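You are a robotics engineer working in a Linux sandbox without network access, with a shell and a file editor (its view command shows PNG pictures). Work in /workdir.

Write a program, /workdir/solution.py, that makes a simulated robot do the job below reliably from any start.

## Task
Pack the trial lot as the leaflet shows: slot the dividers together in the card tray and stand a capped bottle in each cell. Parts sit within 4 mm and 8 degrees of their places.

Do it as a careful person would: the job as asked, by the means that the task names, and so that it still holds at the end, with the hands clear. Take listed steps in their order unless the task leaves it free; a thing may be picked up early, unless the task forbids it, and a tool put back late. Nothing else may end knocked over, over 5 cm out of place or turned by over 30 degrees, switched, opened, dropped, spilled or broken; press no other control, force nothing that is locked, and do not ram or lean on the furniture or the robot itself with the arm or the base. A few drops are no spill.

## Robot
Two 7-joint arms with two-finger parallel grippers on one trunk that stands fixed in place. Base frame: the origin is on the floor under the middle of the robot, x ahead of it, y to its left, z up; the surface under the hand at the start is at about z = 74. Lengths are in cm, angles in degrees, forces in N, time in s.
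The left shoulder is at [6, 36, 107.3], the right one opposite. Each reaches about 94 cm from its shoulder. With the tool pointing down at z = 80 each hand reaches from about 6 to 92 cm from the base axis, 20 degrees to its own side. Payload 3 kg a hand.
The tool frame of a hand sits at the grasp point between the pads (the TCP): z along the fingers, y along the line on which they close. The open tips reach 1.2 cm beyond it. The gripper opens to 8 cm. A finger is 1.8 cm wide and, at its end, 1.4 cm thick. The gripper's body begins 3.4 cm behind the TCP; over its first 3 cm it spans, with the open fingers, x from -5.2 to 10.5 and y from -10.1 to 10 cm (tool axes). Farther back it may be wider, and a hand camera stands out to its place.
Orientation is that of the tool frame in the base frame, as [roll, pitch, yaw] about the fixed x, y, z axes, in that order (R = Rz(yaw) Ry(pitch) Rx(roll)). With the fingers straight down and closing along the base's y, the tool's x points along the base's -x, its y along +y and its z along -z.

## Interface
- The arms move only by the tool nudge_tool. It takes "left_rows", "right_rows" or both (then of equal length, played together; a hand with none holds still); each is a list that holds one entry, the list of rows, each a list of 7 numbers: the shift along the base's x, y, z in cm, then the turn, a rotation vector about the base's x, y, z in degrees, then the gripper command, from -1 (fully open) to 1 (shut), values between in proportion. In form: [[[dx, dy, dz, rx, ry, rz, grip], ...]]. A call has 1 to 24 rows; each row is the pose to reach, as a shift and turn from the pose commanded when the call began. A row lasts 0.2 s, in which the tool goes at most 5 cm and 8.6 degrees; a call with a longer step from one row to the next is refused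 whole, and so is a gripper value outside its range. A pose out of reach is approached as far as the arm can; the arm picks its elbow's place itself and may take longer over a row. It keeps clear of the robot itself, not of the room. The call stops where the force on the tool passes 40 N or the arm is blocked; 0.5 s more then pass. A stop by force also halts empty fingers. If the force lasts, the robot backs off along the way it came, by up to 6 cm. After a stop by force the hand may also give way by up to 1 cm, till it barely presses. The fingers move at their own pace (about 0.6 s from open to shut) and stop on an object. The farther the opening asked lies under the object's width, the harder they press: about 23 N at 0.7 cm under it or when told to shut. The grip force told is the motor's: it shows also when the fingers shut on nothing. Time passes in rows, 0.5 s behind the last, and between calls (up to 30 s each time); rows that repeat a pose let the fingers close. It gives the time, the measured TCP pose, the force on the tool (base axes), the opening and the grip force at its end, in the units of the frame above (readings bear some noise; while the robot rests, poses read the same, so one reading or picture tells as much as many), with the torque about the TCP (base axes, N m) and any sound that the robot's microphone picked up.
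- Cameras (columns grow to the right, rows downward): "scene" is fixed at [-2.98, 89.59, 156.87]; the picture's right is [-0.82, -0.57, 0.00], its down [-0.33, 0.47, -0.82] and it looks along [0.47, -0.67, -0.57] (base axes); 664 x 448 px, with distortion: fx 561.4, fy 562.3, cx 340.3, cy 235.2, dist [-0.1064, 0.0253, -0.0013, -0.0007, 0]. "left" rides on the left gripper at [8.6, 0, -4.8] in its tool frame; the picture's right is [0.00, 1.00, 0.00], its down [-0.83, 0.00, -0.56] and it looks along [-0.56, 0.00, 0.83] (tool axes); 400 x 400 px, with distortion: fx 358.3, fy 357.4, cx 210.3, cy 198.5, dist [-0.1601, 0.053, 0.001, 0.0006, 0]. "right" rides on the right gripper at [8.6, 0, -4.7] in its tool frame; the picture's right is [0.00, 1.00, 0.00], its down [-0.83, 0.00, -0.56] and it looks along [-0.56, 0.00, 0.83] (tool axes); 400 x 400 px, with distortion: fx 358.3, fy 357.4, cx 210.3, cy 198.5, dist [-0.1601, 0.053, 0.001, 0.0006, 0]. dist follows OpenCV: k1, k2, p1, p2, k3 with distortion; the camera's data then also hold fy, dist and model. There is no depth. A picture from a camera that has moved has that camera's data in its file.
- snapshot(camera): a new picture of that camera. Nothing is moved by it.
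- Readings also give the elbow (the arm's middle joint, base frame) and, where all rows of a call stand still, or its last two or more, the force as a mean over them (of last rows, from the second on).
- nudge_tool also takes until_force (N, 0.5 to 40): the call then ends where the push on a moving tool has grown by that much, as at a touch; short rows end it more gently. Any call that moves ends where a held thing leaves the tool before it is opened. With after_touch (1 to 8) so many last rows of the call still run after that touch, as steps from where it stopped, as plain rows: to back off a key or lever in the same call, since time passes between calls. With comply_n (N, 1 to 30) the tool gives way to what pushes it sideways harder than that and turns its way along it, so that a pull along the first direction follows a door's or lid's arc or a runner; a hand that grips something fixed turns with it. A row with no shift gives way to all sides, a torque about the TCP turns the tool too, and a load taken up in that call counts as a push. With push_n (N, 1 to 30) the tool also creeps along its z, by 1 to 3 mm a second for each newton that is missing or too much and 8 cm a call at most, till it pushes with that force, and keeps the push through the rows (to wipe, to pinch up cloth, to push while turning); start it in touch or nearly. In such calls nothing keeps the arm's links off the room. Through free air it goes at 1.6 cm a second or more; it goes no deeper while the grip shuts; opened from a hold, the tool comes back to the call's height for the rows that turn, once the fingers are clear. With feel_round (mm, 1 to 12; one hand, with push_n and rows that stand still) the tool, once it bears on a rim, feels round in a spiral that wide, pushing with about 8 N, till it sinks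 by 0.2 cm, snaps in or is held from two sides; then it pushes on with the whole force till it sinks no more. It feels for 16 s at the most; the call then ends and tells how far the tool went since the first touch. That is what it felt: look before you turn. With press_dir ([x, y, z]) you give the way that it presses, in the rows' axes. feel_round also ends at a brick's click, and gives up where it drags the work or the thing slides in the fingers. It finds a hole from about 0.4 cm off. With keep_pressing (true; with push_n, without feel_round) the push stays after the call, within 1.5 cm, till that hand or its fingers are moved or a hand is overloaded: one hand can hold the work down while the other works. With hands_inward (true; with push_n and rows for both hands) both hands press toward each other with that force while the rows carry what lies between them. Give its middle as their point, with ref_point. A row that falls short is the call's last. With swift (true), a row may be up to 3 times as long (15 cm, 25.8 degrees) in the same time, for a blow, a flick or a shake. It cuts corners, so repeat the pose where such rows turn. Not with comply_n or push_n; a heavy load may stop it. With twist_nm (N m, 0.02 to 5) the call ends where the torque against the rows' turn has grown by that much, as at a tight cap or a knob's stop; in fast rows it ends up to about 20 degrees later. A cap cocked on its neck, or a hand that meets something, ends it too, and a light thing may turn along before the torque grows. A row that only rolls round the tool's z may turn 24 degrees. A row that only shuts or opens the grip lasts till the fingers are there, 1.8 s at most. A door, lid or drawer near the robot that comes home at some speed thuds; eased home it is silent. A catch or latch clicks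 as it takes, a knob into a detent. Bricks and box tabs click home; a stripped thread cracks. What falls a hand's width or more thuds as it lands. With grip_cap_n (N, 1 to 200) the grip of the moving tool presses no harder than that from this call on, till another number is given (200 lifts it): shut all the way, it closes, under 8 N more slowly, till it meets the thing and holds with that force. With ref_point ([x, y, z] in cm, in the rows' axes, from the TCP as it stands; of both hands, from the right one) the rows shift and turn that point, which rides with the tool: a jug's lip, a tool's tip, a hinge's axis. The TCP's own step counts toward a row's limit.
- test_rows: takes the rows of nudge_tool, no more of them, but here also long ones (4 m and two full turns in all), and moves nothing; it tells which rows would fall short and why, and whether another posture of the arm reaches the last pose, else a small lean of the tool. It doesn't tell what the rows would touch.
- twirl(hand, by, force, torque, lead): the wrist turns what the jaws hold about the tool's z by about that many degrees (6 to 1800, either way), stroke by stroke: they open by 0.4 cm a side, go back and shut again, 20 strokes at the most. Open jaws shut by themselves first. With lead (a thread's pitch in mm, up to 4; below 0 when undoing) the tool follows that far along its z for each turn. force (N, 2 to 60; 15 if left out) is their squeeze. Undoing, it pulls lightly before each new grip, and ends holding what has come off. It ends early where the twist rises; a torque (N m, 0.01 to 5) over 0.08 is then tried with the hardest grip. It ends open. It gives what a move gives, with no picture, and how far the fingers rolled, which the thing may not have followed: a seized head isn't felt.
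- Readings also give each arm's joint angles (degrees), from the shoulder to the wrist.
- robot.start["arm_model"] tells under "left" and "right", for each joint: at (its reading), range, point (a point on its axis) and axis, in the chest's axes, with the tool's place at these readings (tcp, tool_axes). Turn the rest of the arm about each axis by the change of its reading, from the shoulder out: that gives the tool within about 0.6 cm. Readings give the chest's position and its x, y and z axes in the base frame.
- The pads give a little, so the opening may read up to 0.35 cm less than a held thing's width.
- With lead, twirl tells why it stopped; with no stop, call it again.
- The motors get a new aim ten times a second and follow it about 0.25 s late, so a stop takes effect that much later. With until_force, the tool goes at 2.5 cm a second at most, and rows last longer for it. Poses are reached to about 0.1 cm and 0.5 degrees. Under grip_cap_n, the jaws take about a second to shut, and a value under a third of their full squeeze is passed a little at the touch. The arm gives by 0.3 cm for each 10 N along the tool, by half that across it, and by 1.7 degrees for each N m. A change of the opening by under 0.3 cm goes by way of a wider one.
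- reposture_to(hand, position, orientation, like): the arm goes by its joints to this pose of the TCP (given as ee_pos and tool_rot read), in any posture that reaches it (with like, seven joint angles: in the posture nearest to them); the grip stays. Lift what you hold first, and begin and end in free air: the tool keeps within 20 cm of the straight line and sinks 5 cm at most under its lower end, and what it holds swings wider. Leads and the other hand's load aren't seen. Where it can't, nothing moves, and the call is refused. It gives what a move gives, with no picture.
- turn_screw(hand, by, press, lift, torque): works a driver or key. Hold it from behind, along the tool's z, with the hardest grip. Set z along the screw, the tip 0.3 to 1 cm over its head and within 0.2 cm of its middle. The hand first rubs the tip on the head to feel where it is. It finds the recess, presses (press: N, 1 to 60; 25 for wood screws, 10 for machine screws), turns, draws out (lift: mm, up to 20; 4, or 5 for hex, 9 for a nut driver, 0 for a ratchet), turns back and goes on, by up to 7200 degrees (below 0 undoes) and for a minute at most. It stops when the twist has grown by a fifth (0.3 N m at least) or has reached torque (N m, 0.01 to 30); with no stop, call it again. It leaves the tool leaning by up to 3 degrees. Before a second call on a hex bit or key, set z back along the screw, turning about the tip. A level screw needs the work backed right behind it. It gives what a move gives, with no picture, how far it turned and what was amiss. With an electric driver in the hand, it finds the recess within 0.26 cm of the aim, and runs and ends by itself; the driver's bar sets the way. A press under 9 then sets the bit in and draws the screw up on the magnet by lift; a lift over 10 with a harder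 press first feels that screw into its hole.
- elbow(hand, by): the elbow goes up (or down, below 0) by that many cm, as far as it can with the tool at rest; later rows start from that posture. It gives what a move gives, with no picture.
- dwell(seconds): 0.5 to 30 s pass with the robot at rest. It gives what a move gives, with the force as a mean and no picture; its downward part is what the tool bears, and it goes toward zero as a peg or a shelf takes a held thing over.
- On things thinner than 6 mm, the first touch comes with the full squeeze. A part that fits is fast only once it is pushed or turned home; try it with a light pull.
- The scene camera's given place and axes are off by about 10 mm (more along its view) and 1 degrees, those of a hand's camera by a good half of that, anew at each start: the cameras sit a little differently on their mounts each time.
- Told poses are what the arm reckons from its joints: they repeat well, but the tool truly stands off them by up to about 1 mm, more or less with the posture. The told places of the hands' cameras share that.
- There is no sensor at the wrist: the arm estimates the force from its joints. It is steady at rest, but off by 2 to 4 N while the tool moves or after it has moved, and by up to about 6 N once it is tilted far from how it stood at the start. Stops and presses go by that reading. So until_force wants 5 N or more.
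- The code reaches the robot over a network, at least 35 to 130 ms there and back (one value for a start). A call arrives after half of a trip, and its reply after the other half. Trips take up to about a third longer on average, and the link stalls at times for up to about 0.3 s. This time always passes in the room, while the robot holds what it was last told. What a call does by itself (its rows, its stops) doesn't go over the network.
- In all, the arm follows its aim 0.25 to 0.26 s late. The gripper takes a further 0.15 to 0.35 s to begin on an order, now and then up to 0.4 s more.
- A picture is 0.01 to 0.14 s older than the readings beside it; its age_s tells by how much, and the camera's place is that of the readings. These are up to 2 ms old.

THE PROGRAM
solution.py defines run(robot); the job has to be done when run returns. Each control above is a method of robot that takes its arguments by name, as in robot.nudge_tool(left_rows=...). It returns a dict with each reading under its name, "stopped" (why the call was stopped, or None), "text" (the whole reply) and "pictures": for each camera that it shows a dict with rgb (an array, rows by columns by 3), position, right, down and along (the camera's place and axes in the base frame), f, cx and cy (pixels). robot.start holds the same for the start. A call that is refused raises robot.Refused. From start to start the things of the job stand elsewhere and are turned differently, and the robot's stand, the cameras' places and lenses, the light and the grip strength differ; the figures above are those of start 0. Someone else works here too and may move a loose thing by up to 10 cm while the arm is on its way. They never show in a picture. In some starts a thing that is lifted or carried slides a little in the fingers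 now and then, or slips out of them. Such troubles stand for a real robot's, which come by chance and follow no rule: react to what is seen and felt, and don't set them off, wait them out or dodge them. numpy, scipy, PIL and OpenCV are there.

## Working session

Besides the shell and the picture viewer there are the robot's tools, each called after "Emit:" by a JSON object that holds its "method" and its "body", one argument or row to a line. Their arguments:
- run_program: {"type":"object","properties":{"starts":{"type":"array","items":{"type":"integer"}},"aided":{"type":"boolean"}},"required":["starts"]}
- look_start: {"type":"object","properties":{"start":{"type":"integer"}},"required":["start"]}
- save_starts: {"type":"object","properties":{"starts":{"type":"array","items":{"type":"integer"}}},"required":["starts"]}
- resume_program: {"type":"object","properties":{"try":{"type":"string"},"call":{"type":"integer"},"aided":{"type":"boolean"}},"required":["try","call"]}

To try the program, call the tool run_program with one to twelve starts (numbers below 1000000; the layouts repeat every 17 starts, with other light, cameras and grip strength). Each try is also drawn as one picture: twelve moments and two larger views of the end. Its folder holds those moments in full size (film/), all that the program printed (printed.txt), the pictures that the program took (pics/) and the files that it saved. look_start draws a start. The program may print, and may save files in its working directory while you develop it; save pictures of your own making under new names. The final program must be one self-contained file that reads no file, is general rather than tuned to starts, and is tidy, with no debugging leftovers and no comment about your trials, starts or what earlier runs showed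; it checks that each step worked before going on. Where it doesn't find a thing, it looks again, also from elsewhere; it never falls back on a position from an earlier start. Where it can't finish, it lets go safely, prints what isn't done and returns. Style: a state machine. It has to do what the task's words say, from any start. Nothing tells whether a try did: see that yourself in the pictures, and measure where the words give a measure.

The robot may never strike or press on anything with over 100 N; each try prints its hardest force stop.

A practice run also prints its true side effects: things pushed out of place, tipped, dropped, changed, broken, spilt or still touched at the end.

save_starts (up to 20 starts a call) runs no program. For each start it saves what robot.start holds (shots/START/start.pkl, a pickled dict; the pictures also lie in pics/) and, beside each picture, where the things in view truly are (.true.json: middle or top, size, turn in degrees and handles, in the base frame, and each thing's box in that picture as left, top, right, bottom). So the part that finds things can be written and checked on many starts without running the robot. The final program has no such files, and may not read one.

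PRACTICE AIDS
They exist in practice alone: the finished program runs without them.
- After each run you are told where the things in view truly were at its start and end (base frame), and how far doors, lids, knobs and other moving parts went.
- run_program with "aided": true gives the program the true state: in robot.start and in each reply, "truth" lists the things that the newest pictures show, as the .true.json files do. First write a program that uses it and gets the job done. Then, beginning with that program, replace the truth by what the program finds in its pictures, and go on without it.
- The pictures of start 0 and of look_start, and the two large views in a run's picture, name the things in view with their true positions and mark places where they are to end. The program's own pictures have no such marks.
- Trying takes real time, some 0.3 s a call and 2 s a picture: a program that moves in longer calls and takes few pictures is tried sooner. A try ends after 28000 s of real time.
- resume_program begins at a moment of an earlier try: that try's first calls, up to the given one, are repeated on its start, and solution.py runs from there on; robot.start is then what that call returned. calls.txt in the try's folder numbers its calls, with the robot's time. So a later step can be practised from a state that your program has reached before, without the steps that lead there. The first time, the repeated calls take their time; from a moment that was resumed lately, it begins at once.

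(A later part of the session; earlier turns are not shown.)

```bash
cd /workdir && wc -l vis.py job.py solution.py && cat vis.py
```

```text
   520 vis.py
  1123 job.py
  1703 solution.py
  3346 total
"""Packs the trial lot: two long and three short dividers go into the card tray, then a capped bottle into each cell.

Things are found with the hand cameras by fitting their known shapes to edges in the pictures. Lengths are in cm and
angles in degrees. An aim of a hand is (x, y, z, yaw, tilt, roll), where roll is the slope of the line on which the
fingers close and tilt is the turn about that line away from pointing down.
"""
import contextlib
import functools
import itertools
import math

import cv2
import numpy as np
from scipy.optimize import linear_sum_assignment
from scipy.spatial import ConvexHull, KDTree
from scipy.spatial.transform import Rotation

TABLE = 74.0            # height of the table top
RIM = 80.55             # height of the tray's rim, and of the dividers in their stand
CARRY = 93.5            # height of the TCP at which a held thing clears the tray and the bottles
ALOFT = 104.0           # height of the TCP at which the hand clears the leaflet too
CARD, BLUE = 0, 1       # the two channels in which edges are sought
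UP = np.array([0.0, 0.0, 1.0])


# ---------------------------------------------------------------- geometry

class Pose:
    """Place and axes of a rigid thing. Calling it takes points from its own frame to the outer one."""

    def __init__(self, place, axes=np.eye(3)):
        self.place, self.axes = np.array(place, float), axes

    def __call__(self, points):
        return np.asarray(points, float) @ self.axes.T + self.place

    def __mul__(self, other):
        return Pose(self(other.place), self.axes @ other.axes)

    def inverse(self):
        return Pose(-self.place @ self.axes, self.axes.T)

    def moved(self, twist):
        return self * Pose(twist[:3], cv2.Rodrigues(twist[3:])[0])

    @property
    def yaw(self):
        return bearing(self.axes[:, 1]) - 90

    @property
    def lean(self):
        return math.degrees(math.acos(np.clip(self.axes[2, 2], -1, 1)))


def posed(place=(0, 0, 0), yaw=0.0, lean=0.0, roll=0.0):
    """The pose whose z axis leans by so much towards the direction yaw, and is then rolled about that direction."""
    c, s, cl, sl, cr, sr = (f(math.radians(angle)) for angle in (yaw, lean, roll) for f in (math.cos, math.sin))
    return Pose(place, np.dot([[c, -s * cr, s * sr], [s, c * cr, -c * sr], [0, sr, cr]],
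                              [[cl, 0, sl], [0, 1, 0], [-sl, 0, cl]]))


def tool_pose(aim):
    return posed(aim[:3], aim[3], aim[4] + 180, aim[5])


def heading(yaw):
    return np.array([math.cos(math.radians(yaw)), math.sin(math.radians(yaw)), 0.0])


def bearing(vector):
    return math.degrees(math.atan2(vector[1], vector[0]))


def wrapped(angle):
    return (angle + 180) % 360 - 180


def apart(a, b):
    """Distance as seen from above."""
    return math.hypot(a[0] - b[0], a[1] - b[1])


def box(low, high):
    return np.array(list(itertools.product(*zip(low, high))), float)


def lathe(profile):
    """Rings of points round the z axis, one for each (radius, height)."""
    return np.array([radius * heading(angle) + height * UP for radius, height in profile for angle in range(0, 360, 10)])


def strip(start, end, width=0.3, ends=True):
    """Edge samples (point, direction, outward normal) round a level strip: the upper face of a card on edge."""
    start, end = np.array([*start, 0.0]), np.array([*end, 0.0])
    length = np.linalg.norm(end - start)
    along = (end - start) / length
    side = np.cross(UP, along)
    line = np.linspace(start + 0.3 * along, end - 0.3 * along, round(length / 0.4))
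    samples = [[point + s * side * width / 2, along, s * side] for s in (1, -1) for point in line]
    if ends:
        samples += [[point + s * side, side, k * along] for point, k in ((start, -1), (end, 1)) for s in (-0.03, 0, 0.03)]
    return np.array(samples)


def placed(samples, pose):
    return np.concatenate([pose(samples[:, :1]), samples[:, 1:] @ pose.axes.T], axis=1)


# ---------------------------------------------------------------- the shapes of the parts
# The tray and the dividers have their origin in the middle of their top, with x along their length;
# a bottle has it in its middle, with z towards the cap.

TRAY_EDGES = np.vstack([strip((-10.8, s * 7.9), (10.8, s * 7.9), 0.3, False) for s in (1, -1)]
                       + [strip((s * 10.7, a), (s * 10.7, b), 0.7, False) for s in (1, -1)
                          for a, b in ((-7.7, -3.1), (-2.1, 2.1), (3.1, 7.7))])
TRAY_SOLID = box((-11.1, -8.1, -6.4), (11.1, 8.1, 0))
DIVIDER_EDGES = {"long": np.vstack([strip((a, 0), (b, 0)) for a, b in ((-10.7, -5.75), (-4.75, -0.5), (0.5, 4.75), (5.75, 10.7))]),
                 "short": strip((-7.65, 0), (7.65, 0))}
STAND = [(kind, Pose((0, 3.6 * k, 0))) for k, kind in enumerate(["short"] * 3 + ["long"] * 2, -2)]
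STAND_SOLID = box((-6.5, -9.5, -6.6), (6.5, 9.5, -3.8))
BODY = lathe([(1.92, -4.4), (2.31, -3.9), (2.31, 1.43), (1.53, 2.5)])
CAP = lathe([(2.05, 3.13), (2.05, 4.4)])
TOP = lathe([(2.2, 1.55), (2.05, 4.4)])
CAP_EDGES = np.array([[2.05 * out, np.cross(UP, out), out] for out in lathe([(1.0, 0.0)])])
BODY_CORE = lathe([(1.6, height) for height in (-3.6, -2.0, -0.4, 1.0)])[::4]
CAP_CORE = lathe([(1.3, 3.6), (0.6, 4.2)])[::4]
PAD_EDGES = np.array([(0.9, s * 1.08, z) for s in (1, -1) for z in np.arange(0.2, 0.95, 0.1)])     # in the tool frame
LEAFLET_WIDTH, LEAFLET_HEIGHT, LEAFLET_SLOPE = 42.0, 26.5, 0.577


# ---------------------------------------------------------------- pictures

class Camera:
    """What is learnt about a hand camera: the error of its mount and the colour in which it sees the table."""

    def __init__(self):
        self.mount = np.zeros(6)
        self.white = np.full(3, 145.0)

    def balance(self, views):
        grid = level_grid((62, 0), 45, 1.5, TABLE)[15:-15]
        colours = np.vstack([sample(view.rgb, view.project(grid))[view.shows(grid)] for view in views])
        self.white = np.median(colours[colours[:, 2] >= np.percentile(colours[:, 2], 45)], axis=0)


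class View:
    """One picture of a hand camera."""

    def __init__(self, picture, camera, tool, opening):
        self.rgb, self.camera = np.ascontiguousarray(picture["rgb"], np.uint8), camera
        axes = np.array([picture["right"], picture["down"], picture["along"]], float).T
        self.told = Pose(picture["position"], Rotation.from_matrix(axes).as_matrix())
        self.focal = np.array([picture["f"], picture.get("fy", picture["f"])], float)
        self.centre = np.array([picture["cx"], picture["cy"]], float)
        self.dist = np.array(picture.get("dist", [0] * 5), float)
        self.fingers = [tool(box((-1.1, s * (opening / 2 - 0.4), -3.0), (1.1, s * (opening / 2 + 2.6), 1.4))) for s in (1, -1)]

    @property
    def eye(self):
        return self.told.moved(self.camera.mount)

    def colours(self):
        """The picture, scaled so that the table top is (1, 1, 1)."""
        return cv2.GaussianBlur(self.rgb.astype(np.float32), (0, 0), 0.7) / self.camera.white.astype(np.float32)

    def channels(self):
        return np.dstack([self.colours[..., 0] - 0.6 * self.colours[..., 2], self.colours[..., 2]])

    def project(self, points):
        local = self.eye.inverse()(points)
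        depth = np.maximum(local[..., 2], np.hypot(local[..., 0], local[..., 1]) / 4 + 1e-6)
        x, y = local[..., 0] / depth, local[..., 1] / depth
        k1, k2, p1, p2, k3 = self.dist
        r = np.minimum(x * x + y * y, 1.2)
        scale = 1 + r * (k1 + r * (k2 + r * k3))
        bent = [x * scale + 2 * p1 * x * y + p2 * (r + 2 * x * x), y * scale + p1 * (r + 2 * y * y) + 2 * p2 * x * y]
        return np.stack(bent, axis=-1) * self.focal + self.centre

    def rays(self, pixels):
        flat = ((np.asarray(pixels, float) - self.centre) / self.focal).reshape(-1, 1, 2)
        rays = np.insert(cv2.undistortPoints(flat, np.eye(3), self.dist)[:, 0], 2, 1.0, axis=1) @ self.eye.axes.T
        return rays / np.linalg.norm(rays, axis=1, keepdims=True)

    def at_height(self, pixels, height):
        """Where the rays of these pixels pass that height, 80 cm away at the most."""
        rays, eye = self.rays(pixels), self.eye.place
        return eye + rays * np.minimum((height - eye[2]) / np.minimum(rays[:, 2:], -0.01), 80)

    def free(self, solids=()):
        """Mask of the pixels that neither the fingers nor the given convex solids cover."""
        mask = np.zeros(self.rgb.shape[:2], np.uint8)
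        mask[3:-3, 3:-3] = 1
        for solid in [*self.fingers, *solids]:
            cv2.fillConvexPoly(mask, cv2.convexHull(self.project(solid).round().astype(np.int32)), 0)
        return mask

    def shows(self, points, solids=()):
        return sample(self.free(solids), self.project(points)) > 0


def sample(image, pixels):
    """The image's values at an array of pixel positions; zero outside it."""
    flat = pixels.reshape(-1, 2).astype(np.float32)
    padded = np.pad(flat, ((0, 64 - len(flat) % 64), (0, 0))).reshape(-1, 64, 2)
    values = cv2.remap(image, padded, None, cv2.INTER_LINEAR).reshape(-1, *image.shape[2:])
    return values[:len(flat)].reshape(*pixels.shape[:-1], *image.shape[2:])


def level_grid(centre, span, step, height):
    ticks = np.arange(-round(span / step), round(span / step) + 1) * step
    x, y = np.meshgrid(centre[0] + ticks, centre[1] + ticks, indexing="ij")
    return np.dstack([x, y, np.full_like(x, height)])


def peaks(score, distance, count):
    """Indices of the highest values of a map that lie at least so many cells apart."""
    score, found = score.astype(np.float32), []
    for _ in range(count):
        i, j = np.unravel_index(np.argmax(score), score.shape)
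        found.append((i, j))
        cv2.circle(score, (int(j), int(i)), round(distance), -1.0, -1)
    return found


# ---------------------------------------------------------------- fitting shapes to edges

def card_outline(samples, solids=()):
    """Outline of a thing made of cards on edge, whose upper faces are brighter and browner than what is round them."""
    def outline(view, pose):
        points = pose(samples[:, 0])
        pixels = view.project(points)
        along, outward = (view.project(points + 0.05 * samples[:, k] @ pose.axes.T) - pixels for k in (1, 2))
        normals = along[:, ::-1] * (1, -1) / np.maximum(np.linalg.norm(along, axis=1, keepdims=True), 1e-9)
        normals *= np.sign(np.sum(normals * outward, axis=1, keepdims=True))
        seen = view.shows(points, solids)
        return points[seen], normals[seen], CARD
    return outline


def silhouette(view, solid):
    """Evenly spaced points round a convex solid's outline, and the outward normals in the picture."""
    pixels = view.project(solid)
    loop = cv2.convexHull(pixels.astype(np.float32), returnPoints=False)[:, 0]
    loop = np.r_[loop, loop[0]]
    sides = np.diff(pixels[loop], axis=0)
    marks = np.r_[0, np.cumsum(np.linalg.norm(sides, axis=1))]
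    at = np.linspace(0, marks[-1], 60, endpoint=False)
    side = sides[np.minimum(np.searchsorted(marks, at, side="right"), len(sides)) - 1]
    points = np.stack([np.interp(at, marks, solid[loop, k]) for k in range(3)], axis=1)
    return points, side[:, ::-1] * (1, -1) / np.maximum(np.linalg.norm(side, axis=1, keepdims=True), 1e-9)


def bottle_outline(solids=(), with_body=True):
    """Outline of a bottle: its white cap is bluer than what is round it, and its amber body is less blue."""
    def outline(view, pose):
        body, cap = pose(BODY), pose(CAP)
        cap_in_front = pose.inverse()(view.eye.place)[2] > 2.0
        parts = [(cap, 1, [] if cap_in_front else [body]), (body, -1, [cap] if cap_in_front else [])]
        points, normals = [], []
        for solid, sign, cover in parts[:1 + with_body]:
            rim, outward = silhouette(view, solid)
            seen = view.shows(rim, [*solids, *cover])
            points.append(rim[seen])
            normals.append(sign * outward[seen])
        return np.vstack(points), np.vstack(normals), BLUE
    return outline


def pad_outline(view, tool):
    """Outline of the dark pads, shut on a divider, against the lighter fingers."""
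    return tool(PAD_EDGES), np.sign(PAD_EDGES[:, 1:2]) * (-1, 0), BLUE


def match_edges(view, points, normals, channel, reach):
    """Seeks the strongest near step from bright to dark along each normal.

    Gives its distance in pixels, a weight for it, and how fast the outline shifts there as the point moves."""
    offsets = np.arange(-reach - 1.5, reach + 1.6, 0.5)
    pixels = view.project(points)
    across = pixels[:, None] + offsets[:, None] * normals[:, None]
    tangents = (normals[:, ::-1] * (1, -1))[:, None]
    values = np.mean([sample(view.channels, across + k * tangents)[..., channel] for k in (-1.5, 0, 1.5)], axis=0)
    step, offsets = values[:, :-4] - values[:, 4:], offsets[3:-3]
    middle, rows = step[:, 1:-1], np.arange(len(points))
    tops = (middle >= step[:, :-2]) & (middle > step[:, 2:]) & (middle > 0)
    best = np.argmax(tops * np.minimum(middle, 0.15) * np.exp(-(offsets / reach) ** 2), axis=1)
    before, top, after = (step[rows, best + k] for k in range(3))
    shift = offsets[best] + 0.25 * np.clip((before - after) / np.minimum(before - 2 * top + after, -1e-6), -1, 1)
    weight = tops[rows, best] * np.clip((top - 0.015) / 0.07, 0, 1)
    slope = [np.sum((view.project(points + 0.01 * axis) - pixels) * normals, axis=1) / 0.01 for axis in np.eye(3)]
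    return shift, weight, np.stack(slope, axis=1)


def twist_rows(pose, points, slope):
    return np.c_[slope @ pose.axes, np.cross(points - pose.place, slope) @ pose.axes]


class Fit:
    """A fitted pose, with the share and the number of its edge samples that the pictures bear out."""

    def __init__(self, pose, share=0.0, count=0.0):
        self.pose, self.share, self.count = pose, share, count

    def good(self, share, count):
        return self.share >= share and self.count >= count


def fit(views, outline, pose, sigma, reaches=(6, 4, 3, 2, 2), camera=None):
    """Shifts and turns a shape, by about sigma along and about its own axes, till its edges lie on those in the views.

    Given a camera, it fits the error of that camera's mount as well."""
    sigma = np.r_[sigma, [0.5 if camera else 0.0] * 6] * np.tile(np.repeat([1, math.pi / 180], 3), 2)
    total = np.r_[np.zeros(6), camera.mount if camera else np.zeros(6)] / np.maximum(sigma, 1e-9)
    result = Fit(pose)
    for reach in reaches:
        matches = []
        for view in views:
            points, normals, channel = outline(view, pose)
            if len(points):
                shift, weight, slope = match_edges(view, points, normals, channel, reach)
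                rows = np.c_[twist_rows(pose, points, slope), -twist_rows(view.eye, points, slope)] * sigma
                matches.append((rows, shift, weight))
        if not matches:
            return Fit(pose)
        rows, shifts, weights = map(np.concatenate, zip(*matches))
        change = np.zeros(12)
        for scale in np.geomspace(reach, max(0.7, reach / 4), 5):
            trust = weights / (1 + ((shifts - rows @ change) / scale) ** 2) ** 2
            change = np.linalg.solve(rows.T @ (rows * trust[:, None]) + np.eye(12), rows.T @ (trust * shifts) - total)
        total += change
        pose = pose.moved((change * sigma)[:6])
        if camera:
            camera.mount = (total * sigma)[6:]
        agreed = weights * (np.abs(shifts - rows @ change) < 1.4)
        result = Fit(pose, agreed.mean(), agreed.sum())
    return result


def search(view, samples, channel, centre, radius, height, yaws=(0,), count=1, step=0.15):
    """Tries a level outline at every place round a centre and at every yaw; gives the best (score, pose) pairs."""
    margin = round(np.linalg.norm(samples[:, 0], axis=1).max() / step) + 1
    grid = level_grid(centre, radius + margin * step, step, height)
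    gx, gy = np.gradient(cv2.GaussianBlur(sample(view.channels, view.project(grid))[..., channel], (0, 0), 0.6))
    size, near = np.hypot(gx, gy) + 1e-6, np.ones((3, 3))
    strength = cv2.erode(np.uint8(view.shows(grid)), near) * np.clip(size / 0.04, 0, 1)
    facing = [cv2.dilate(strength * np.clip(-(gx * math.cos(a) + gy * math.sin(a)) / size, 0, 1) ** 6, near)
              for a in np.radians(np.arange(0, 360, 10))]
    width = len(grid) - 2 * margin
    scores = np.zeros((len(yaws), width, width), np.float32)
    for score, yaw in zip(scores, yaws):
        for point, _, outward in placed(samples, posed(yaw=yaw)):
            i, j = round(point[0] / step) + margin, round(point[1] / step) + margin
            score += facing[round(bearing(outward) / 10) % 36][i:i + width, j:j + width]
    best = scores.max(axis=0) / len(samples)
    return [(best[i, j], posed(grid[i + margin, j + margin], yaws[np.argmax(scores[:, i, j])]))
            for i, j in peaks(best, 3.0 / step, count)]


# ---------------------------------------------------------------- finding things

def brown(colours):
    red, green, blue = np.moveaxis(colours, -1, 0)
    return (red > 1.3 * blue) & (red < 1.5 * green) & (red > 0.2)


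def amber(colours):
    red, green, blue = np.moveaxis(colours, -1, 0)
    return ((blue < 0.27) & (green < 0.68 * red + 0.025) | (green < 0.17)) & (red > 0.04)


def white(colours):
    red, _, blue = np.moveaxis(colours, -1, 0)
    return (blue > 0.4) & (red > 0.85 * blue) & (red < 1.15 * blue)


def card_heaps(views, count):
    """The places on the table that the views agree are most covered with card."""
    grid = level_grid((60, 0), 70, 1.0, TABLE + 3.5)
    hits, looks = np.zeros(grid.shape[:2]), np.zeros(grid.shape[:2])
    for view in views:
        seen = view.shows(grid)
        hits += seen & brown(sample(view.colours, view.project(grid)))
        looks += seen
    cover = cv2.GaussianBlur((hits / (looks + 0.3)) ** 2, (0, 0), 5)
    return [grid[i, j] for i, j in peaks(cover, 17, count)]


def slid_divider(views, name, pose):
    """The pose of a divider in its stand: the one given, unless its ends show that it has slid along its slot."""
    half, slides = DIVIDER_EDGES[name][:, 0, 0].max(), np.arange(-60, 61) * 0.05
    lines = pose([[(x, y, 0) for x in np.arange(-half - 3, half + 3.01, 0.05)] for y in (-0.08, 0, 0.08)])
    card = [brown(sample(view.colours, view.project(lines))).any(axis=0) | ~view.shows(lines[1]) for view in views]
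    covered = np.convolve(np.all(card, axis=0), np.ones(lines.shape[1] - len(slides) + 1), "valid")
    slide = np.mean(slides[covered >= covered.max() - 1])
    note('  slid', name, round(float(slide), 2), int(np.sum(covered >= covered.max() - 1)), round(covered.max() * 0.025 / half, 2), true_error(name, pose * Pose((slide, 0, 0))))  #DEV
    return pose * Pose((slide, 0, 0)) if abs(slide) > 0.25 else pose


def textured_points(views):
    """Points in space, triangulated from the features that two views share."""
    sift, features, points = cv2.SIFT_create(contrastThreshold=0.02), [], []
    for view in views:
        keys, codes = sift.detectAndCompute(cv2.cvtColor(view.rgb, cv2.COLOR_RGB2GRAY), view.free())
        if len(keys) > 5:
            features.append((view.eye.place, view.rays([key.pt for key in keys]), codes))
    for (a, rays_a, codes_a), (b, rays_b, codes_b) in itertools.combinations(features, 2):
        if 8 < np.linalg.norm(a - b) < 45:
            for best, second in cv2.BFMatcher().knnMatch(codes_a, codes_b, k=2):
                if best.distance < 0.8 * second.distance:
                    ray_a, ray_b = rays_a[best.queryIdx], rays_b[best.trainIdx]
                    s, t = np.linalg.lstsq(np.c_[ray_a, -ray_b], b - a, rcond=None)[0]
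                    if min(s, t) > 10 and np.linalg.norm(a + s * ray_a - b - t * ray_b) < 1.5:
                        points.append((a + s * ray_a + b + t * ray_b) / 2)
    return np.reshape(points, (-1, 3))


def leaflet_plane(views):
    """The rough pose of the middle of the leaflet's foot, from the printed features on its leaning board; or None."""
    points = textured_points(views) - TABLE * UP
    points = points[(points[:, 2] > 2) & (points[:, 2] < LEAFLET_HEIGHT)]
    best, pose = 12, None
    for yaw in range(-40, 41):
        depth = points @ (heading(yaw) - LEAFLET_SLOPE * UP)
        counts, edges = np.histogram(depth, np.arange(40, 130, 0.2), weights=0.2 + (points[:, 2] > 10))
        votes = np.convolve(counts, np.ones(7), "same")
        if votes.max() > best:
            best, foot = votes.max(), edges[np.argmax(votes)] + 0.1
            middle = np.median(points[np.abs(depth - foot) < 0.7] @ heading(yaw + 90))
            pose = posed(TABLE * UP, yaw) * Pose((foot, middle, 0))
    return pose


def find_leaflet(views, margin):
    """Points that cover the leaflet's board and its sides, a margin outside them; none if it isn't seen."""
    pose = leaflet_plane(views)
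    if pose is None:
        return np.zeros((0, 3))
    half, sides = LEAFLET_WIDTH / 2, np.arange(-36, 36.1, 0.4)
    board = np.array([[(LEAFLET_SLOPE * height, side, height) for side in sides] for height in range(2, 25, 2)])
    masks = [(view, view.free()) for view in views if view.shows(pose(board)).mean() > 0.05]

    def framed(guess):
        """How plainly the views show two bright side edges in that plane, and the pose that lies between them."""
        steps, width = np.zeros(len(sides) - 2), round(LEAFLET_WIDTH / 0.4)
        for view, mask in masks:
            pixels = view.project(guess(board))
            seen, blue = sample(mask, pixels), sample(view.channels, pixels)[..., BLUE]
            steps += np.sum(np.clip(blue[:, 2:] - blue[:, :-2], -0.3, 0.3) * seen[:, 2:] * seen[:, :-2], axis=0)
        scores = steps[:-width] - steps[width:]
        return scores.max(), guess * Pose((0, sides[np.argmax(scores) + 1] + half, 0))

    for turns, shifts in ((np.arange(-12, 13, 2), np.arange(-3, 3.1)), (np.arange(-2, 2.1, 0.5), np.arange(-1, 1.1, 0.25))):
        guesses = [pose * posed((shift, 0, 0), turn) for turn in turns for shift in shifts]
        pose = max(map(framed, guesses), key=lambda result: result[0])[1]
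    heights, half = np.arange(0, LEAFLET_HEIGHT + 1, 1.5), half + margin
    front = [(LEAFLET_SLOPE * z - margin, y, z) for z in heights for y in np.linspace(-half, half, 30)]
    props = [(x, y, z) for z in heights for y in (-half, half) for x in np.arange(LEAFLET_SLOPE * z, 16, 1.5)]
    return pose(front + props)


def bottle_colours(views, pose, solids=()):
    """The shares of a bottle's cap that look white and of its body that look amber; nan for a part out of sight."""
    cap, body = [], []
    for view in views:
        cap_in_front = pose.inverse()(view.eye.place)[2] > 2.0
        points = pose(CAP_CORE)[view.shows(pose(CAP_CORE), [*solids, *([] if cap_in_front else [pose(BODY)])])]
        cap += list(white(sample(view.colours, view.project(points))))
        points = pose(BODY_CORE)[view.shows(pose(BODY_CORE), [*solids, pose(CAP * (1.1, 1.1, 1.0))])]
        body += list(amber(sample(view.colours, view.project(points))))
    return [np.mean(part) if len(part) >= 8 else math.nan for part in (cap, body)]


def standing_bottles(views, taken, floor=TABLE):
    """Poses of the upright bottles on that floor that the views show, other than those near the poses taken."""
    found = []
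    for view in views:
        corners = view.at_height(box((0, 0), np.subtract(view.rgb.shape[1::-1], (0, 30))), floor + 8.8)
        centre, radius = (corners.min(axis=0) + corners.max(axis=0)) / 2, min(40, np.ptp(corners, axis=0).max() / 2)
        for score, top in search(view, CAP_EDGES, BLUE, centre, radius, floor + 8.8, count=24, step=0.2):
            pose = Pose(top.place - 4.4 * UP)
            if score < 0.45 or any(apart(pose.place, other.place) < 3.5 for other in [*taken, *found]):
                continue
            showing = [other for other in views if other.shows(pose(CAP_CORE)).mean() > 0.3]
            if bottle_colours(showing, pose)[1] > 0.4:
                result = fit(showing, bottle_outline(), pose, (0.5, 0.5, 0.1, 0.5, 0.5, 0), (9, 6, 4, 3, 2, 2))
                cap, body = bottle_colours(showing, result.pose)
                if result.good(0.45, 25) and cap > 0.7 and body > 0.55:
                    found.append(result.pose)
    return found


def fallen_bottles(views, solids, tray=None):
    """Poses of the bottles that lie on the table, or on the tray, where the solids leave a patch of amber unexplained."""
    rests, sigma, found = [(TABLE + 2.35, 90)], (0.1, 1, 1, 8, 1.5, 0), []      # height of the amber part, and lean
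    if tray:
        rests = [(RIM + rise, lean) for rise, lean in ((2.1, 92), (2.3, 112), (1.6, 72), (1.6, 52), (1.9, 32))]
        sigma = (1, 1, 1, 8, 8, 0)
    for view in views:
        cover = [*solids, *(pose(BODY * 1.15) for pose in found)]
        patches = cv2.morphologyEx(view.free(cover) & amber(view.colours), cv2.MORPH_OPEN, np.ones((7, 7)))
        _, _, stats, middles = cv2.connectedComponentsWithStats(patches)
        for area, middle in zip(stats[1:, -1], middles[1:]):
            place = view.at_height(middle, rests[0][0])[0]
            size = area * (np.linalg.norm(place - view.eye.place) / view.focal[0]) ** 2
            if not 8 < size < 90 or tray and apart(place, tray.place) > 14:
                continue
            showing = [other for other in views if other.shows(place + box((-3, -3, 0), (3, 3, 0))).all()]
            showing = sorted(showing, key=lambda other: np.linalg.norm(other.eye.place - place))[:3]
            guesses = [posed(view.at_height(middle, height)[0], yaw, lean) * Pose(1.1 * UP)
                       for height, lean in rests for yaw in range(0, 360, 20)]
            likely = np.nan_to_num([np.prod(bottle_colours(showing, guess, solids)) for guess in guesses])
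            fits = [fit(showing, bottle_outline(solids), guesses[k], sigma, (12, 9, 6, 4, 3, 2, 2))
                    for k in np.argsort(-likely)[:12] if likely[k] > 0.3]
            best = max(fits, key=lambda result: result.count, default=Fit(None))
            if best.pose: note('  fallen', best.pose.place.round(1), round(best.pose.lean), round(float(best.share), 2), round(best.count), np.round(bottle_colours(showing, best.pose, solids), 2))  #DEV
            if best.good(0.6, 35) and np.prod(bottle_colours(showing, best.pose, solids)) > 0.5:
                found += [best.pose] * all(apart(best.pose.place, pose.place) > 4 for pose in found)
    return found
```

```bash
cd /workdir && sed -n 1,420p job.py
```

```text
from vis import *  #DEV


# ---------------------------------------------------------------- the hands

class Lost(Exception):
    """The held thing has left the fingers."""


class Blocked(Exception):
    """A move could not be made, or did not get to its end."""


class Hand:
    def __init__(self, robot, name):
        self.robot, self.name, self.side = robot, name, 1 if name == "left" else -1
        self.shoulder = np.array([6.0, 36.0 * self.side, 107.3])
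        self.rest = np.array([34.0, 58.0 * self.side, 106.0, 0.0, 0.0, 0.0])
        self.reading, self.command, self.least_opening = robot.start, -1.0, None
        self.camera = Camera()
        self.eye = self.pose.inverse() * View(robot.start["pictures"][name], self.camera, self.pose, 8.0).told

    @property
    def pose(self):
        axes = Rotation.from_euler("xyz", self.reading[self.name + "_tool_rot"], degrees=True).as_matrix()
        return Pose(self.reading[self.name + "_ee_pos"], axes)

    @property
    def aim(self):
        return self.aim_for(self.pose)

    @property
    def opening(self):
        return self.reading[self.name + "_opening"]

    @property
    def holding(self):
        return self.least_opening is not None

    def facing(self, place):
        return bearing(np.subtract(place[:3], self.shoulder))

    def aim_for(self, tool):
        """The aim for a pose of the tool, with its yaw counted round the way that the last joint can turn."""
        middle = self.facing(tool.place) - 45 * self.side
        tilt, roll = math.atan2(tool.axes[2, 0], -tool.axes[2, 2]), math.asin(np.clip(tool.axes[2, 1], -1, 1))
        return np.array([*tool.place, middle + wrapped(tool.yaw - middle), math.degrees(tilt), math.degrees(roll)])

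    def spare_reach(self, aim):
        """How far the wrist stays inside its workspace at that aim; below zero the arm can't take it."""
        if abs(aim[3] - self.facing(aim) + 45 * self.side) > 152 or abs(aim[4]) > 75 or abs(aim[5]) > 35:
            return -1.0
        axis = tool_pose(aim).axes[:, 2]
        flange = aim[:3] - 21.0 * axis - self.shoulder
        along = flange @ axis
        wrist = math.hypot(along, np.linalg.norm(flange - along * axis) - 8.8)
        return min(71.0 - wrist, wrist - 23.5)

    def rows(self, aims):
        pose, turn, rows = self.pose, np.zeros(3), []
        for aim in aims:
            short = Rotation.from_matrix(tool_pose(aim).axes @ pose.axes.T).as_rotvec(degrees=True)
            long = short * (1 - 360 / max(np.linalg.norm(short), 1e-6))
            turn = short if np.linalg.norm(short - turn) < np.linalg.norm(long - turn) else long
            rows.append(np.r_[aim[:3] - pose.place, turn, self.command].tolist())
        return {self.name + "_rows": [rows]}

    def can_follow(self, path):
        """Asks the robot whether the arm can pass through these aims."""
        legs = [(a, b) for a, b in zip([self.aim, *path], path) if np.abs(a - b).max() > 0.3]
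        aims = [aim for a, b in legs for aim in between(a, b, 99, 70)]
        try:
            return not aims or "every row is in reach" in self.robot.test_rows(**self.rows(aims[:24]))["text"]
        except self.robot.Refused:
            return False

    def nudge(self, aims, **options):
        self.reading = self.robot.nudge_tool(**self.rows(aims), **options)
        stop = self.reading["stopped"] or ""
        note_reading(self)  #DEV
        if self.holding and ("left the tool" in stop or self.opening < self.least_opening):
            self.least_opening = None
            raise Lost
        if "left the tool" in stop:
            return self.nudge(between(self.aim, aims[-1], 2.0, 7.0)[:24], **options)
        if "out of reach" in self.reading["text"] or stop and "as much as was asked" not in stop:
            raise Blocked
        return bool(stop)

    def move(self, *path, step=4.0, **options):
        """Goes along straight lines through the aims and comes to rest; True if a touch ends it before."""
        aims = [aim for a, b in zip([self.aim, *path], path) for aim in between(a, b, step, 7.0)]
        for k in range(0, len(aims), 22):
            part = aims[k:k + 22]
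            if self.nudge(part + part[-1:] * 2, **options):
                return True
        return False

    def feel_to(self, aim, force=7.0, step=0.4):
        """Goes to the aim unless something is in the way, and gives how far short of it the hand stands.

        The force reading is noisy in motion, so a touch only counts when it comes again at the same place."""
        short = math.inf
        for _ in range(5):
            touched = self.move(aim, step=step, until_force=force)
            before, short = short, np.linalg.norm(self.pose.place - aim[:3])
            if not touched or short < 0.3 or before - short < 0.3:
                break
        return short

    def open(self, opening):
        self.command, self.least_opening = 1 - opening / 4, None
        self.nudge([self.aim] * 2)

    def shut(self, width):
        """Grips a thing of about that width; False if the fingers stop somewhere else."""
        self.command = 1 - max(0.0, width - 1.0) / 4
        self.nudge([self.aim] * 3)
        if max(0.08, width - 0.4) < self.opening < width + 0.3:
            self.least_opening = max(0.06, width - 0.5)
        return self.holding

    def look(self):
        picture = self.robot.snapshot(camera=self.name)["pictures"][self.name]
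        note_view()  #DEV
        return View(picture, self.camera, self.pose, self.opening)


def between(start, goal, step, turn):
    """Aims on the line from start to goal, no farther apart than that step and that turn."""
    count = max(np.linalg.norm(goal[:3] - start[:3]) / step, np.linalg.norm(goal[3:] - start[3:]) / turn, 1)
    return list(np.linspace(start, goal, math.ceil(count) + 1)[1:])


def raised(aim, height):
    return np.r_[aim[:2], max(aim[2], height), aim[3:]]


def shifted(aim, shift):
    return aim + np.r_[shift, 0, 0, 0]


def backed(aim, distance):
    return shifted(aim, -distance * tool_pose(aim).axes[:, 2])


def retreat(aim):
    """The way on which the opened fingers leave a part."""
    return [backed(aim, 4), raised(backed(aim, 4), CARRY)]


def box_distance(points, low, high):
    return np.linalg.norm(np.maximum(np.maximum(low - points, points - high), 0), axis=1).min(initial=99.0)


def clearance(aim, opening, obstacles):
    """The gap that fingertips, fingers and the gripper's body keep from the obstacle points and from the table."""
    tool, gap = tool_pose(aim), opening / 2
    points = tool.inverse()(obstacles)
    points[:, 1] = np.abs(points[:, 1])
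    lows = np.array([(-0.9, gap, -1.2), (-1.3, gap, -3.4), (-5.2, 0, -24)])
    highs = np.array([(0.9, gap + 1.4, 1.2), (1.3, gap + 3.0, -1.2), (10.5, 10, -3.4)])
    slopes = np.array([tool.axes[2, 0], -abs(tool.axes[2, 1]), tool.axes[2, 2]])
    lowest = aim[2] + np.minimum(lows * slopes, highs * slopes).sum(axis=1).min()
    return min(lowest - TABLE, *(box_distance(points, low, high) for low, high in zip(lows, highs)))


# ---------------------------------------------------------------- the parts and their places

class Grip:
    """A way to hold a part: at a height on its axis, with the tool slanted against that axis and a little short of it."""

    def __init__(self, height, slant, width, spread, cost, short=0.0):
        self.tool = posed(height * UP, lean=slant + 180) * Pose(-short * UP)
        self.width, self.opening, self.cost = width, width + spread, cost


class Kind:
    """A kind of part: its extent, points on its surface, and the grips with which it can be put into the tray."""

    def __init__(self, name, low, high, skin, grips):
        self.name, self.low, self.high, self.skin, self.grips = name, np.array(low), np.array(high), skin, grips


def divider_kind(name, half):
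    skin = np.array([(x, 0, z) for x in np.linspace(-half, half, 22) for z in (0, -2.9, -5.8)])
    grips = [Grip(height, slant, 0.3, 1.9, cost + 2 * abs(slant))
             for height, cost in ((-0.9, 0), (-0.4, 45)) for slant in (0, 8, -8, 15, -12, 21, 27)]
    return Kind(name, (-half, -0.15, -5.8), (half, 0.15, 0), skin, grips)


DIVIDERS = {"long": divider_kind("long", 10.7), "short": divider_kind("short", 7.65)}
BOTTLE = Kind("bottle", (-2.3, -2.3, -4.4), (2.3, 2.3, 4.4),
              lathe([(2.3, -4.4), (2.3, -2.5), (2.3, -0.5), (2.3, 1.5), (2.05, 3.1), (2.05, 4.4), (0.8, 4.4)])[::3],
              [Grip(3.7, slant, 4.0, 2.2, 2 * abs(slant)) for slant in (0, 8, -8, 15, -12, 21, -18, 27, -25, -33)])
RIGHTING_GRIPS = [Grip(3.7, slant, 4.0, spread, cost + more, short)          # suit a bottle both lying and standing
                  for slant, cost in ((-45, 0), (-38, 10), (-55, 10), (-65, 30), (65, 30), (72, 40))
                  for spread, short, more in ((2.2, 0.0, 0), (1.1, 0.4, 30))]
LIFTING_GRIPS = [Grip(height, slant, width, 1.2, abs(abs(slant) - 90), 0.6)  # only take a fallen bottle elsewhere
                 for height, width in ((3.7, 4.0), (0.0, 4.55), (-2.8, 4.55))
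                 for slant in (-40, -55, -70, -90, -110, 70, 90, 110, 125, 140)]
TRAY_SKIN = np.vstack([TRAY_EDGES[::2, 0] - depth * UP for depth in (0, 1.7, 3.4, 5)])
TRAY_WALLS = [posed((10.7 * k, 0, 0), 90) for k in (1, -1)] + [Pose((x, y, 0)) for x in (2.6, -2.6) for y in (7.9, -7.9)]
STAND_SKIN = np.array([(x, y, -4.0) for x in np.linspace(-6, 6, 9) for y in np.linspace(-9, 9, 13)])
ENTRY_SHIFTS = ((0, 0), (0, 0), (0, 0.2), (0, -0.2), (0.2, 0), (-0.2, 0))    # by the number of misses so far


class Part:
    """A loose part and where it is."""

    def __init__(self, kind, pose):
        self.kind, self.pose = kind, pose

    @property
    def upright(self):
        return self.pose.lean < 12

    @property
    def skin(self):
        return self.pose(self.kind.skin)

    def frames(self, yaw=0.0):
        """Its pose, spun about its axis in the ways that make no difference to it."""
        if self.kind is not BOTTLE:
            return [self.pose, self.pose * posed(yaw=180)]
        if self.upright:
            return [self.pose * posed(yaw=spin + yaw - self.pose.yaw) for spin in np.arange(0, 360, 22.5)]
        level = posed(self.pose.place, bearing(self.pose.axes[:, 2]), self.pose.lean)
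        return [level * posed(yaw=spin) for spin in range(0, 360, 12)]


class Seat:
    """The place of a part in the tray, and the spins about its axis at which the fingers have room there."""

    def __init__(self, kind, pose, spins):
        self.kind, self.pose, self.spins = kind, pose, spins
        self.filled, self.misses = False, 0


def leaflet_seats(tray):
    """The seats in the leaflet's order: long dividers, short ones, then bottles row by row, each from the far side."""
    far_x, far_y = np.where(tray.place[:2] @ tray.axes[:2, :2] > 0, 1, -1)
    return ([Seat(DIVIDERS["long"], Pose((0, 2.63 * far_y * k, -0.2)), (0, 180)) for k in (1, -1)]
            + [Seat(DIVIDERS["short"], posed((5.25 * far_x * k, 0, -0.2), 90), (0, 180)) for k in (1, 0, -1)]
            + [Seat(BOTTLE, Pose((5.25 * far_x * k, 5.26 * far_y * row, -1.55)), (45, 135, 225, 315))
               for row in (1, 0, -1) for k in (1.5, 0.5, -0.5, -1.5)])


class Transfer:
    """A planned move of one part, from the pose origin to the pose goal, which may be that of a seat."""

    def __init__(self, hand, part, grip, origin, goal, seat):
        self.hand, self.part, self.grip, self.origin, self.goal, self.seat = hand, part, grip, origin, goal, seat
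        self.held = grip.tool.inverse()     # the part's pose in the tool frame
        self.misses = 0

    @property
    def pick(self):
        return self.hand.aim_for(self.origin * self.grip.tool)

    @property
    def place(self):
        return self.hand.aim_for(self.goal * self.held.inverse())

    @property
    def load(self):
        return Part(self.part.kind, self.held)


# ---------------------------------------------------------------- what is known of the table

class Bench:
    def __init__(self, robot):
        self.hands = [Hand(robot, name) for name in ("left", "right")]
        self.leaflet = np.zeros((0, 3))
        self.tray = self.stand = None
        self.seats, self.parts = [], []
        self.footholds = []     # places where something stood, so that there is table between them

    def loose(self, kind):
        return [part for part in self.parts if part.kind is kind]

    def stocked(self):
        """The dividers that are still in their stand."""
        return [part for part in self.parts if part.kind is not BOTTLE and not self.over_tray(part.pose.place)]

    def packed(self):
        return [Part(seat.kind, self.tray * seat.pose) for seat in self.seats if seat.filled]

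    def missing(self):
        """How many of the twelve bottles are neither packed nor known on the table."""
        return 12 - sum(part.kind is BOTTLE for part in self.parts + self.packed())

    def over_tray(self, place, margin=0.0):
        return bool(np.all(np.abs(self.tray.inverse()(place)[:2]) < np.array([11.1, 8.1]) + margin))

    def off_table(self, places):
        """How far the places lie outside the area that is known to be table; below zero inside it."""
        sides = ConvexHull(np.array(self.footholds)[:, :2], qhull_options="QJ").equations
        return (np.asarray(places)[..., :2] @ sides[:, :2].T + sides[:, 2]).max(axis=-1)

    def obstacles(self, but=None):
        fixed = [pose(skin) for pose, skin in ((self.tray, TRAY_SKIN), (self.stand, STAND_SKIN)) if pose]
        return np.vstack([self.leaflet, *fixed, *(part.skin for part in self.parts + self.packed() if part is not but)])

    def nearest_hand(self, place):
        return min(self.hands, key=lambda hand: apart(hand.shoulder, place))

    # ---- getting about

    def route(self, hand, start, goal, opening, load=None):
        """A clear path from one aim to another that goes up, across and down; None if there is none."""
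        obstacles = self.obstacles()

        def clear(aim):
            if load:
                points = (tool_pose(aim) * load.pose).inverse()(obstacles)
                if box_distance(points, load.kind.low, load.kind.high) < 0.3:
                    return False
            return hand.spare_reach(aim) > -0.5 and clearance(aim, opening, obstacles) > 0.3

        for inward, height in ((0, CARRY), (12, CARRY), (0, ALOFT), (12, ALOFT), (24, CARRY)):
            ends = [raised(start, height), raised(goal, height)]
            detour = [shifted(aim, -inward * heading(hand.facing(aim))) for aim in ends if inward]
            path = [ends[0], *detour, ends[1]]
            if all(clear(aim) for a, b in zip(path, path[1:]) for aim in between(a, b, 3, 12)):
                return path + [goal]
        return None

    def travel(self, hand, goal, load=None, step=4.0):
        path = self.route(hand, hand.aim, goal, hand.opening, load)
        if path is None:
            raise Blocked
        hand.move(*path, step=step)

    def park(self, hand):
        if np.linalg.norm(hand.aim[:3] - hand.rest[:3]) > 1:
            hand.move(*self.route(hand, hand.aim, hand.rest, hand.opening) or (raised(hand.aim, ALOFT), hand.rest))

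    def make_room_for(self, hand):
        for other in self.hands:
            if other is not hand:
                self.park(other)

    # ---- looking

    def viewpoint(self, hand, target, distance, yaw):
        """An aim at that yaw from which the hand's camera looks at the target; None if there is none."""
        obstacles = self.obstacles()
        for tilt in (22, 12, 0, -10, -20):
            tool = posed(yaw=yaw, lean=tilt + 180)
            centre = (tool * hand.eye.moved(hand.camera.mount))((0, -0.1 * distance, distance))
            aim = hand.aim_for(Pose(target - centre, tool.axes))
            if aim[2] > CARRY - 2 and hand.spare_reach(aim) > 0.5 and clearance(aim, 8.0, obstacles) > 2:
                return aim
        return None

    def look_from(self, hand, aims):
        """Views from those of the aims that the hand can get to."""
        self.make_room_for(hand)
        for aim in aims:
            path = None if aim is None else self.route(hand, hand.aim, aim, hand.opening)
            if path and hand.can_follow(path):
                hand.move(*path)
                yield hand.look()

    def look_at(self, target, distance, count, hand=None):
        """Up to so many views of a target, from different sides, beginning near the hand's present yaw."""
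        hand = hand or self.nearest_hand(target)
        yaw = hand.facing(target) + np.clip(wrapped(hand.aim[3] - hand.facing(target)), -60, 60)
        aims = (self.viewpoint(hand, target + side * heading(yaw + 90), far, yaw + turn)
                for far in (distance, distance + 10) for turn, side in ((0, 0), (-40, -3), (40, 3), (-80, 0), (80, 0)))
        return list(itertools.islice(self.look_from(hand, aims), count))

    def fit_tray(self, views, load=None):
        """Brings the tray's pose up to date; False if the views don't show it near there."""
        edges = np.vstack([TRAY_EDGES] + [placed(DIVIDER_EDGES[seat.kind.name], seat.pose) for seat in self.seats
                                          if seat.filled and seat.kind is not BOTTLE])
        solids = [part.pose(TOP * (1.1, 1.1, 1.0)) for part in self.parts + self.packed() if part.kind is BOTTLE]
        if load and load.kind is BOTTLE:
            solids.append(load.pose(BODY * 1.05))
        elif load:
            solids.append(load.pose(box(load.kind.low - (0.3, 0.2, 1.5), load.kind.high + 0.2)))
        result = fit(views, card_outline(edges, solids), self.tray, (0.2, 0.2, 0, 0, 0, 0.7), (8, 5, 3, 2, 2))
        note('fit_tray', round(float(result.share), 2), round(result.count), (self.tray.inverse() * result.pose).place[:2].round(2), round((self.tray.inverse() * result.pose).yaw, 2), true_error('tray', result.pose))  #DEV
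        if result.good(0.45, 30):
            self.tray = result.pose
        return result.good(0.45, 30)

    def find_tray(self):
        """Finds the tray again after it may have been moved; gives the views that show it."""
        views, last = self.look_at(self.tray.place, 34, 2), self.tray
        for view in views:
            self.tray = search(view, TRAY_EDGES[::2], CARD, last.place, 13, RIM, last.yaw + np.arange(-44, 45, 2))[0][1]
            if self.fit_tray(views):
                return views
        self.tray = last
        return views if self.fit_tray(views) else []

    def find_dividers(self, place):
        """Looks near a place for the stand, with the dividers that have not yet been taken from it."""
        slots, yaws, stocked = STAND, np.arange(0, 360, 2), self.stocked()
        if self.stand:
            slots = [(part.kind.name, self.stand.inverse() * part.pose) for part in stocked]
            yaws = self.stand.yaw + np.arange(-44, 45, 2)
        edges = np.vstack([placed(DIVIDER_EDGES[name], slot) for name, slot in slots])
        views = self.look_at(np.r_[place[:2], RIM], 29, 2)
        for view in views:
            score, pose = search(view, edges[::3], CARD, place, 11, RIM, yaws)[0]
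            result = fit(views, card_outline(edges), pose, (1, 1, 0.05, 0, 0, 2))
            note('stand', round(float(score), 2), round(float(result.share), 2), result.pose.place.round(2), round(result.pose.yaw, 1))  #DEV
            if score > 0.55 and result.good(0.65, 40 * len(slots)):
                self.stand = result.pose
                self.parts = [part for part in self.parts if part not in stocked]
                self.parts += [Part(DIVIDERS[name], slid_divider(views, name, self.stand * slot)) for name, slot in slots]
                self.footholds.append(self.stand.place)
                return True
        return False

    def covers(self, but=None):
```

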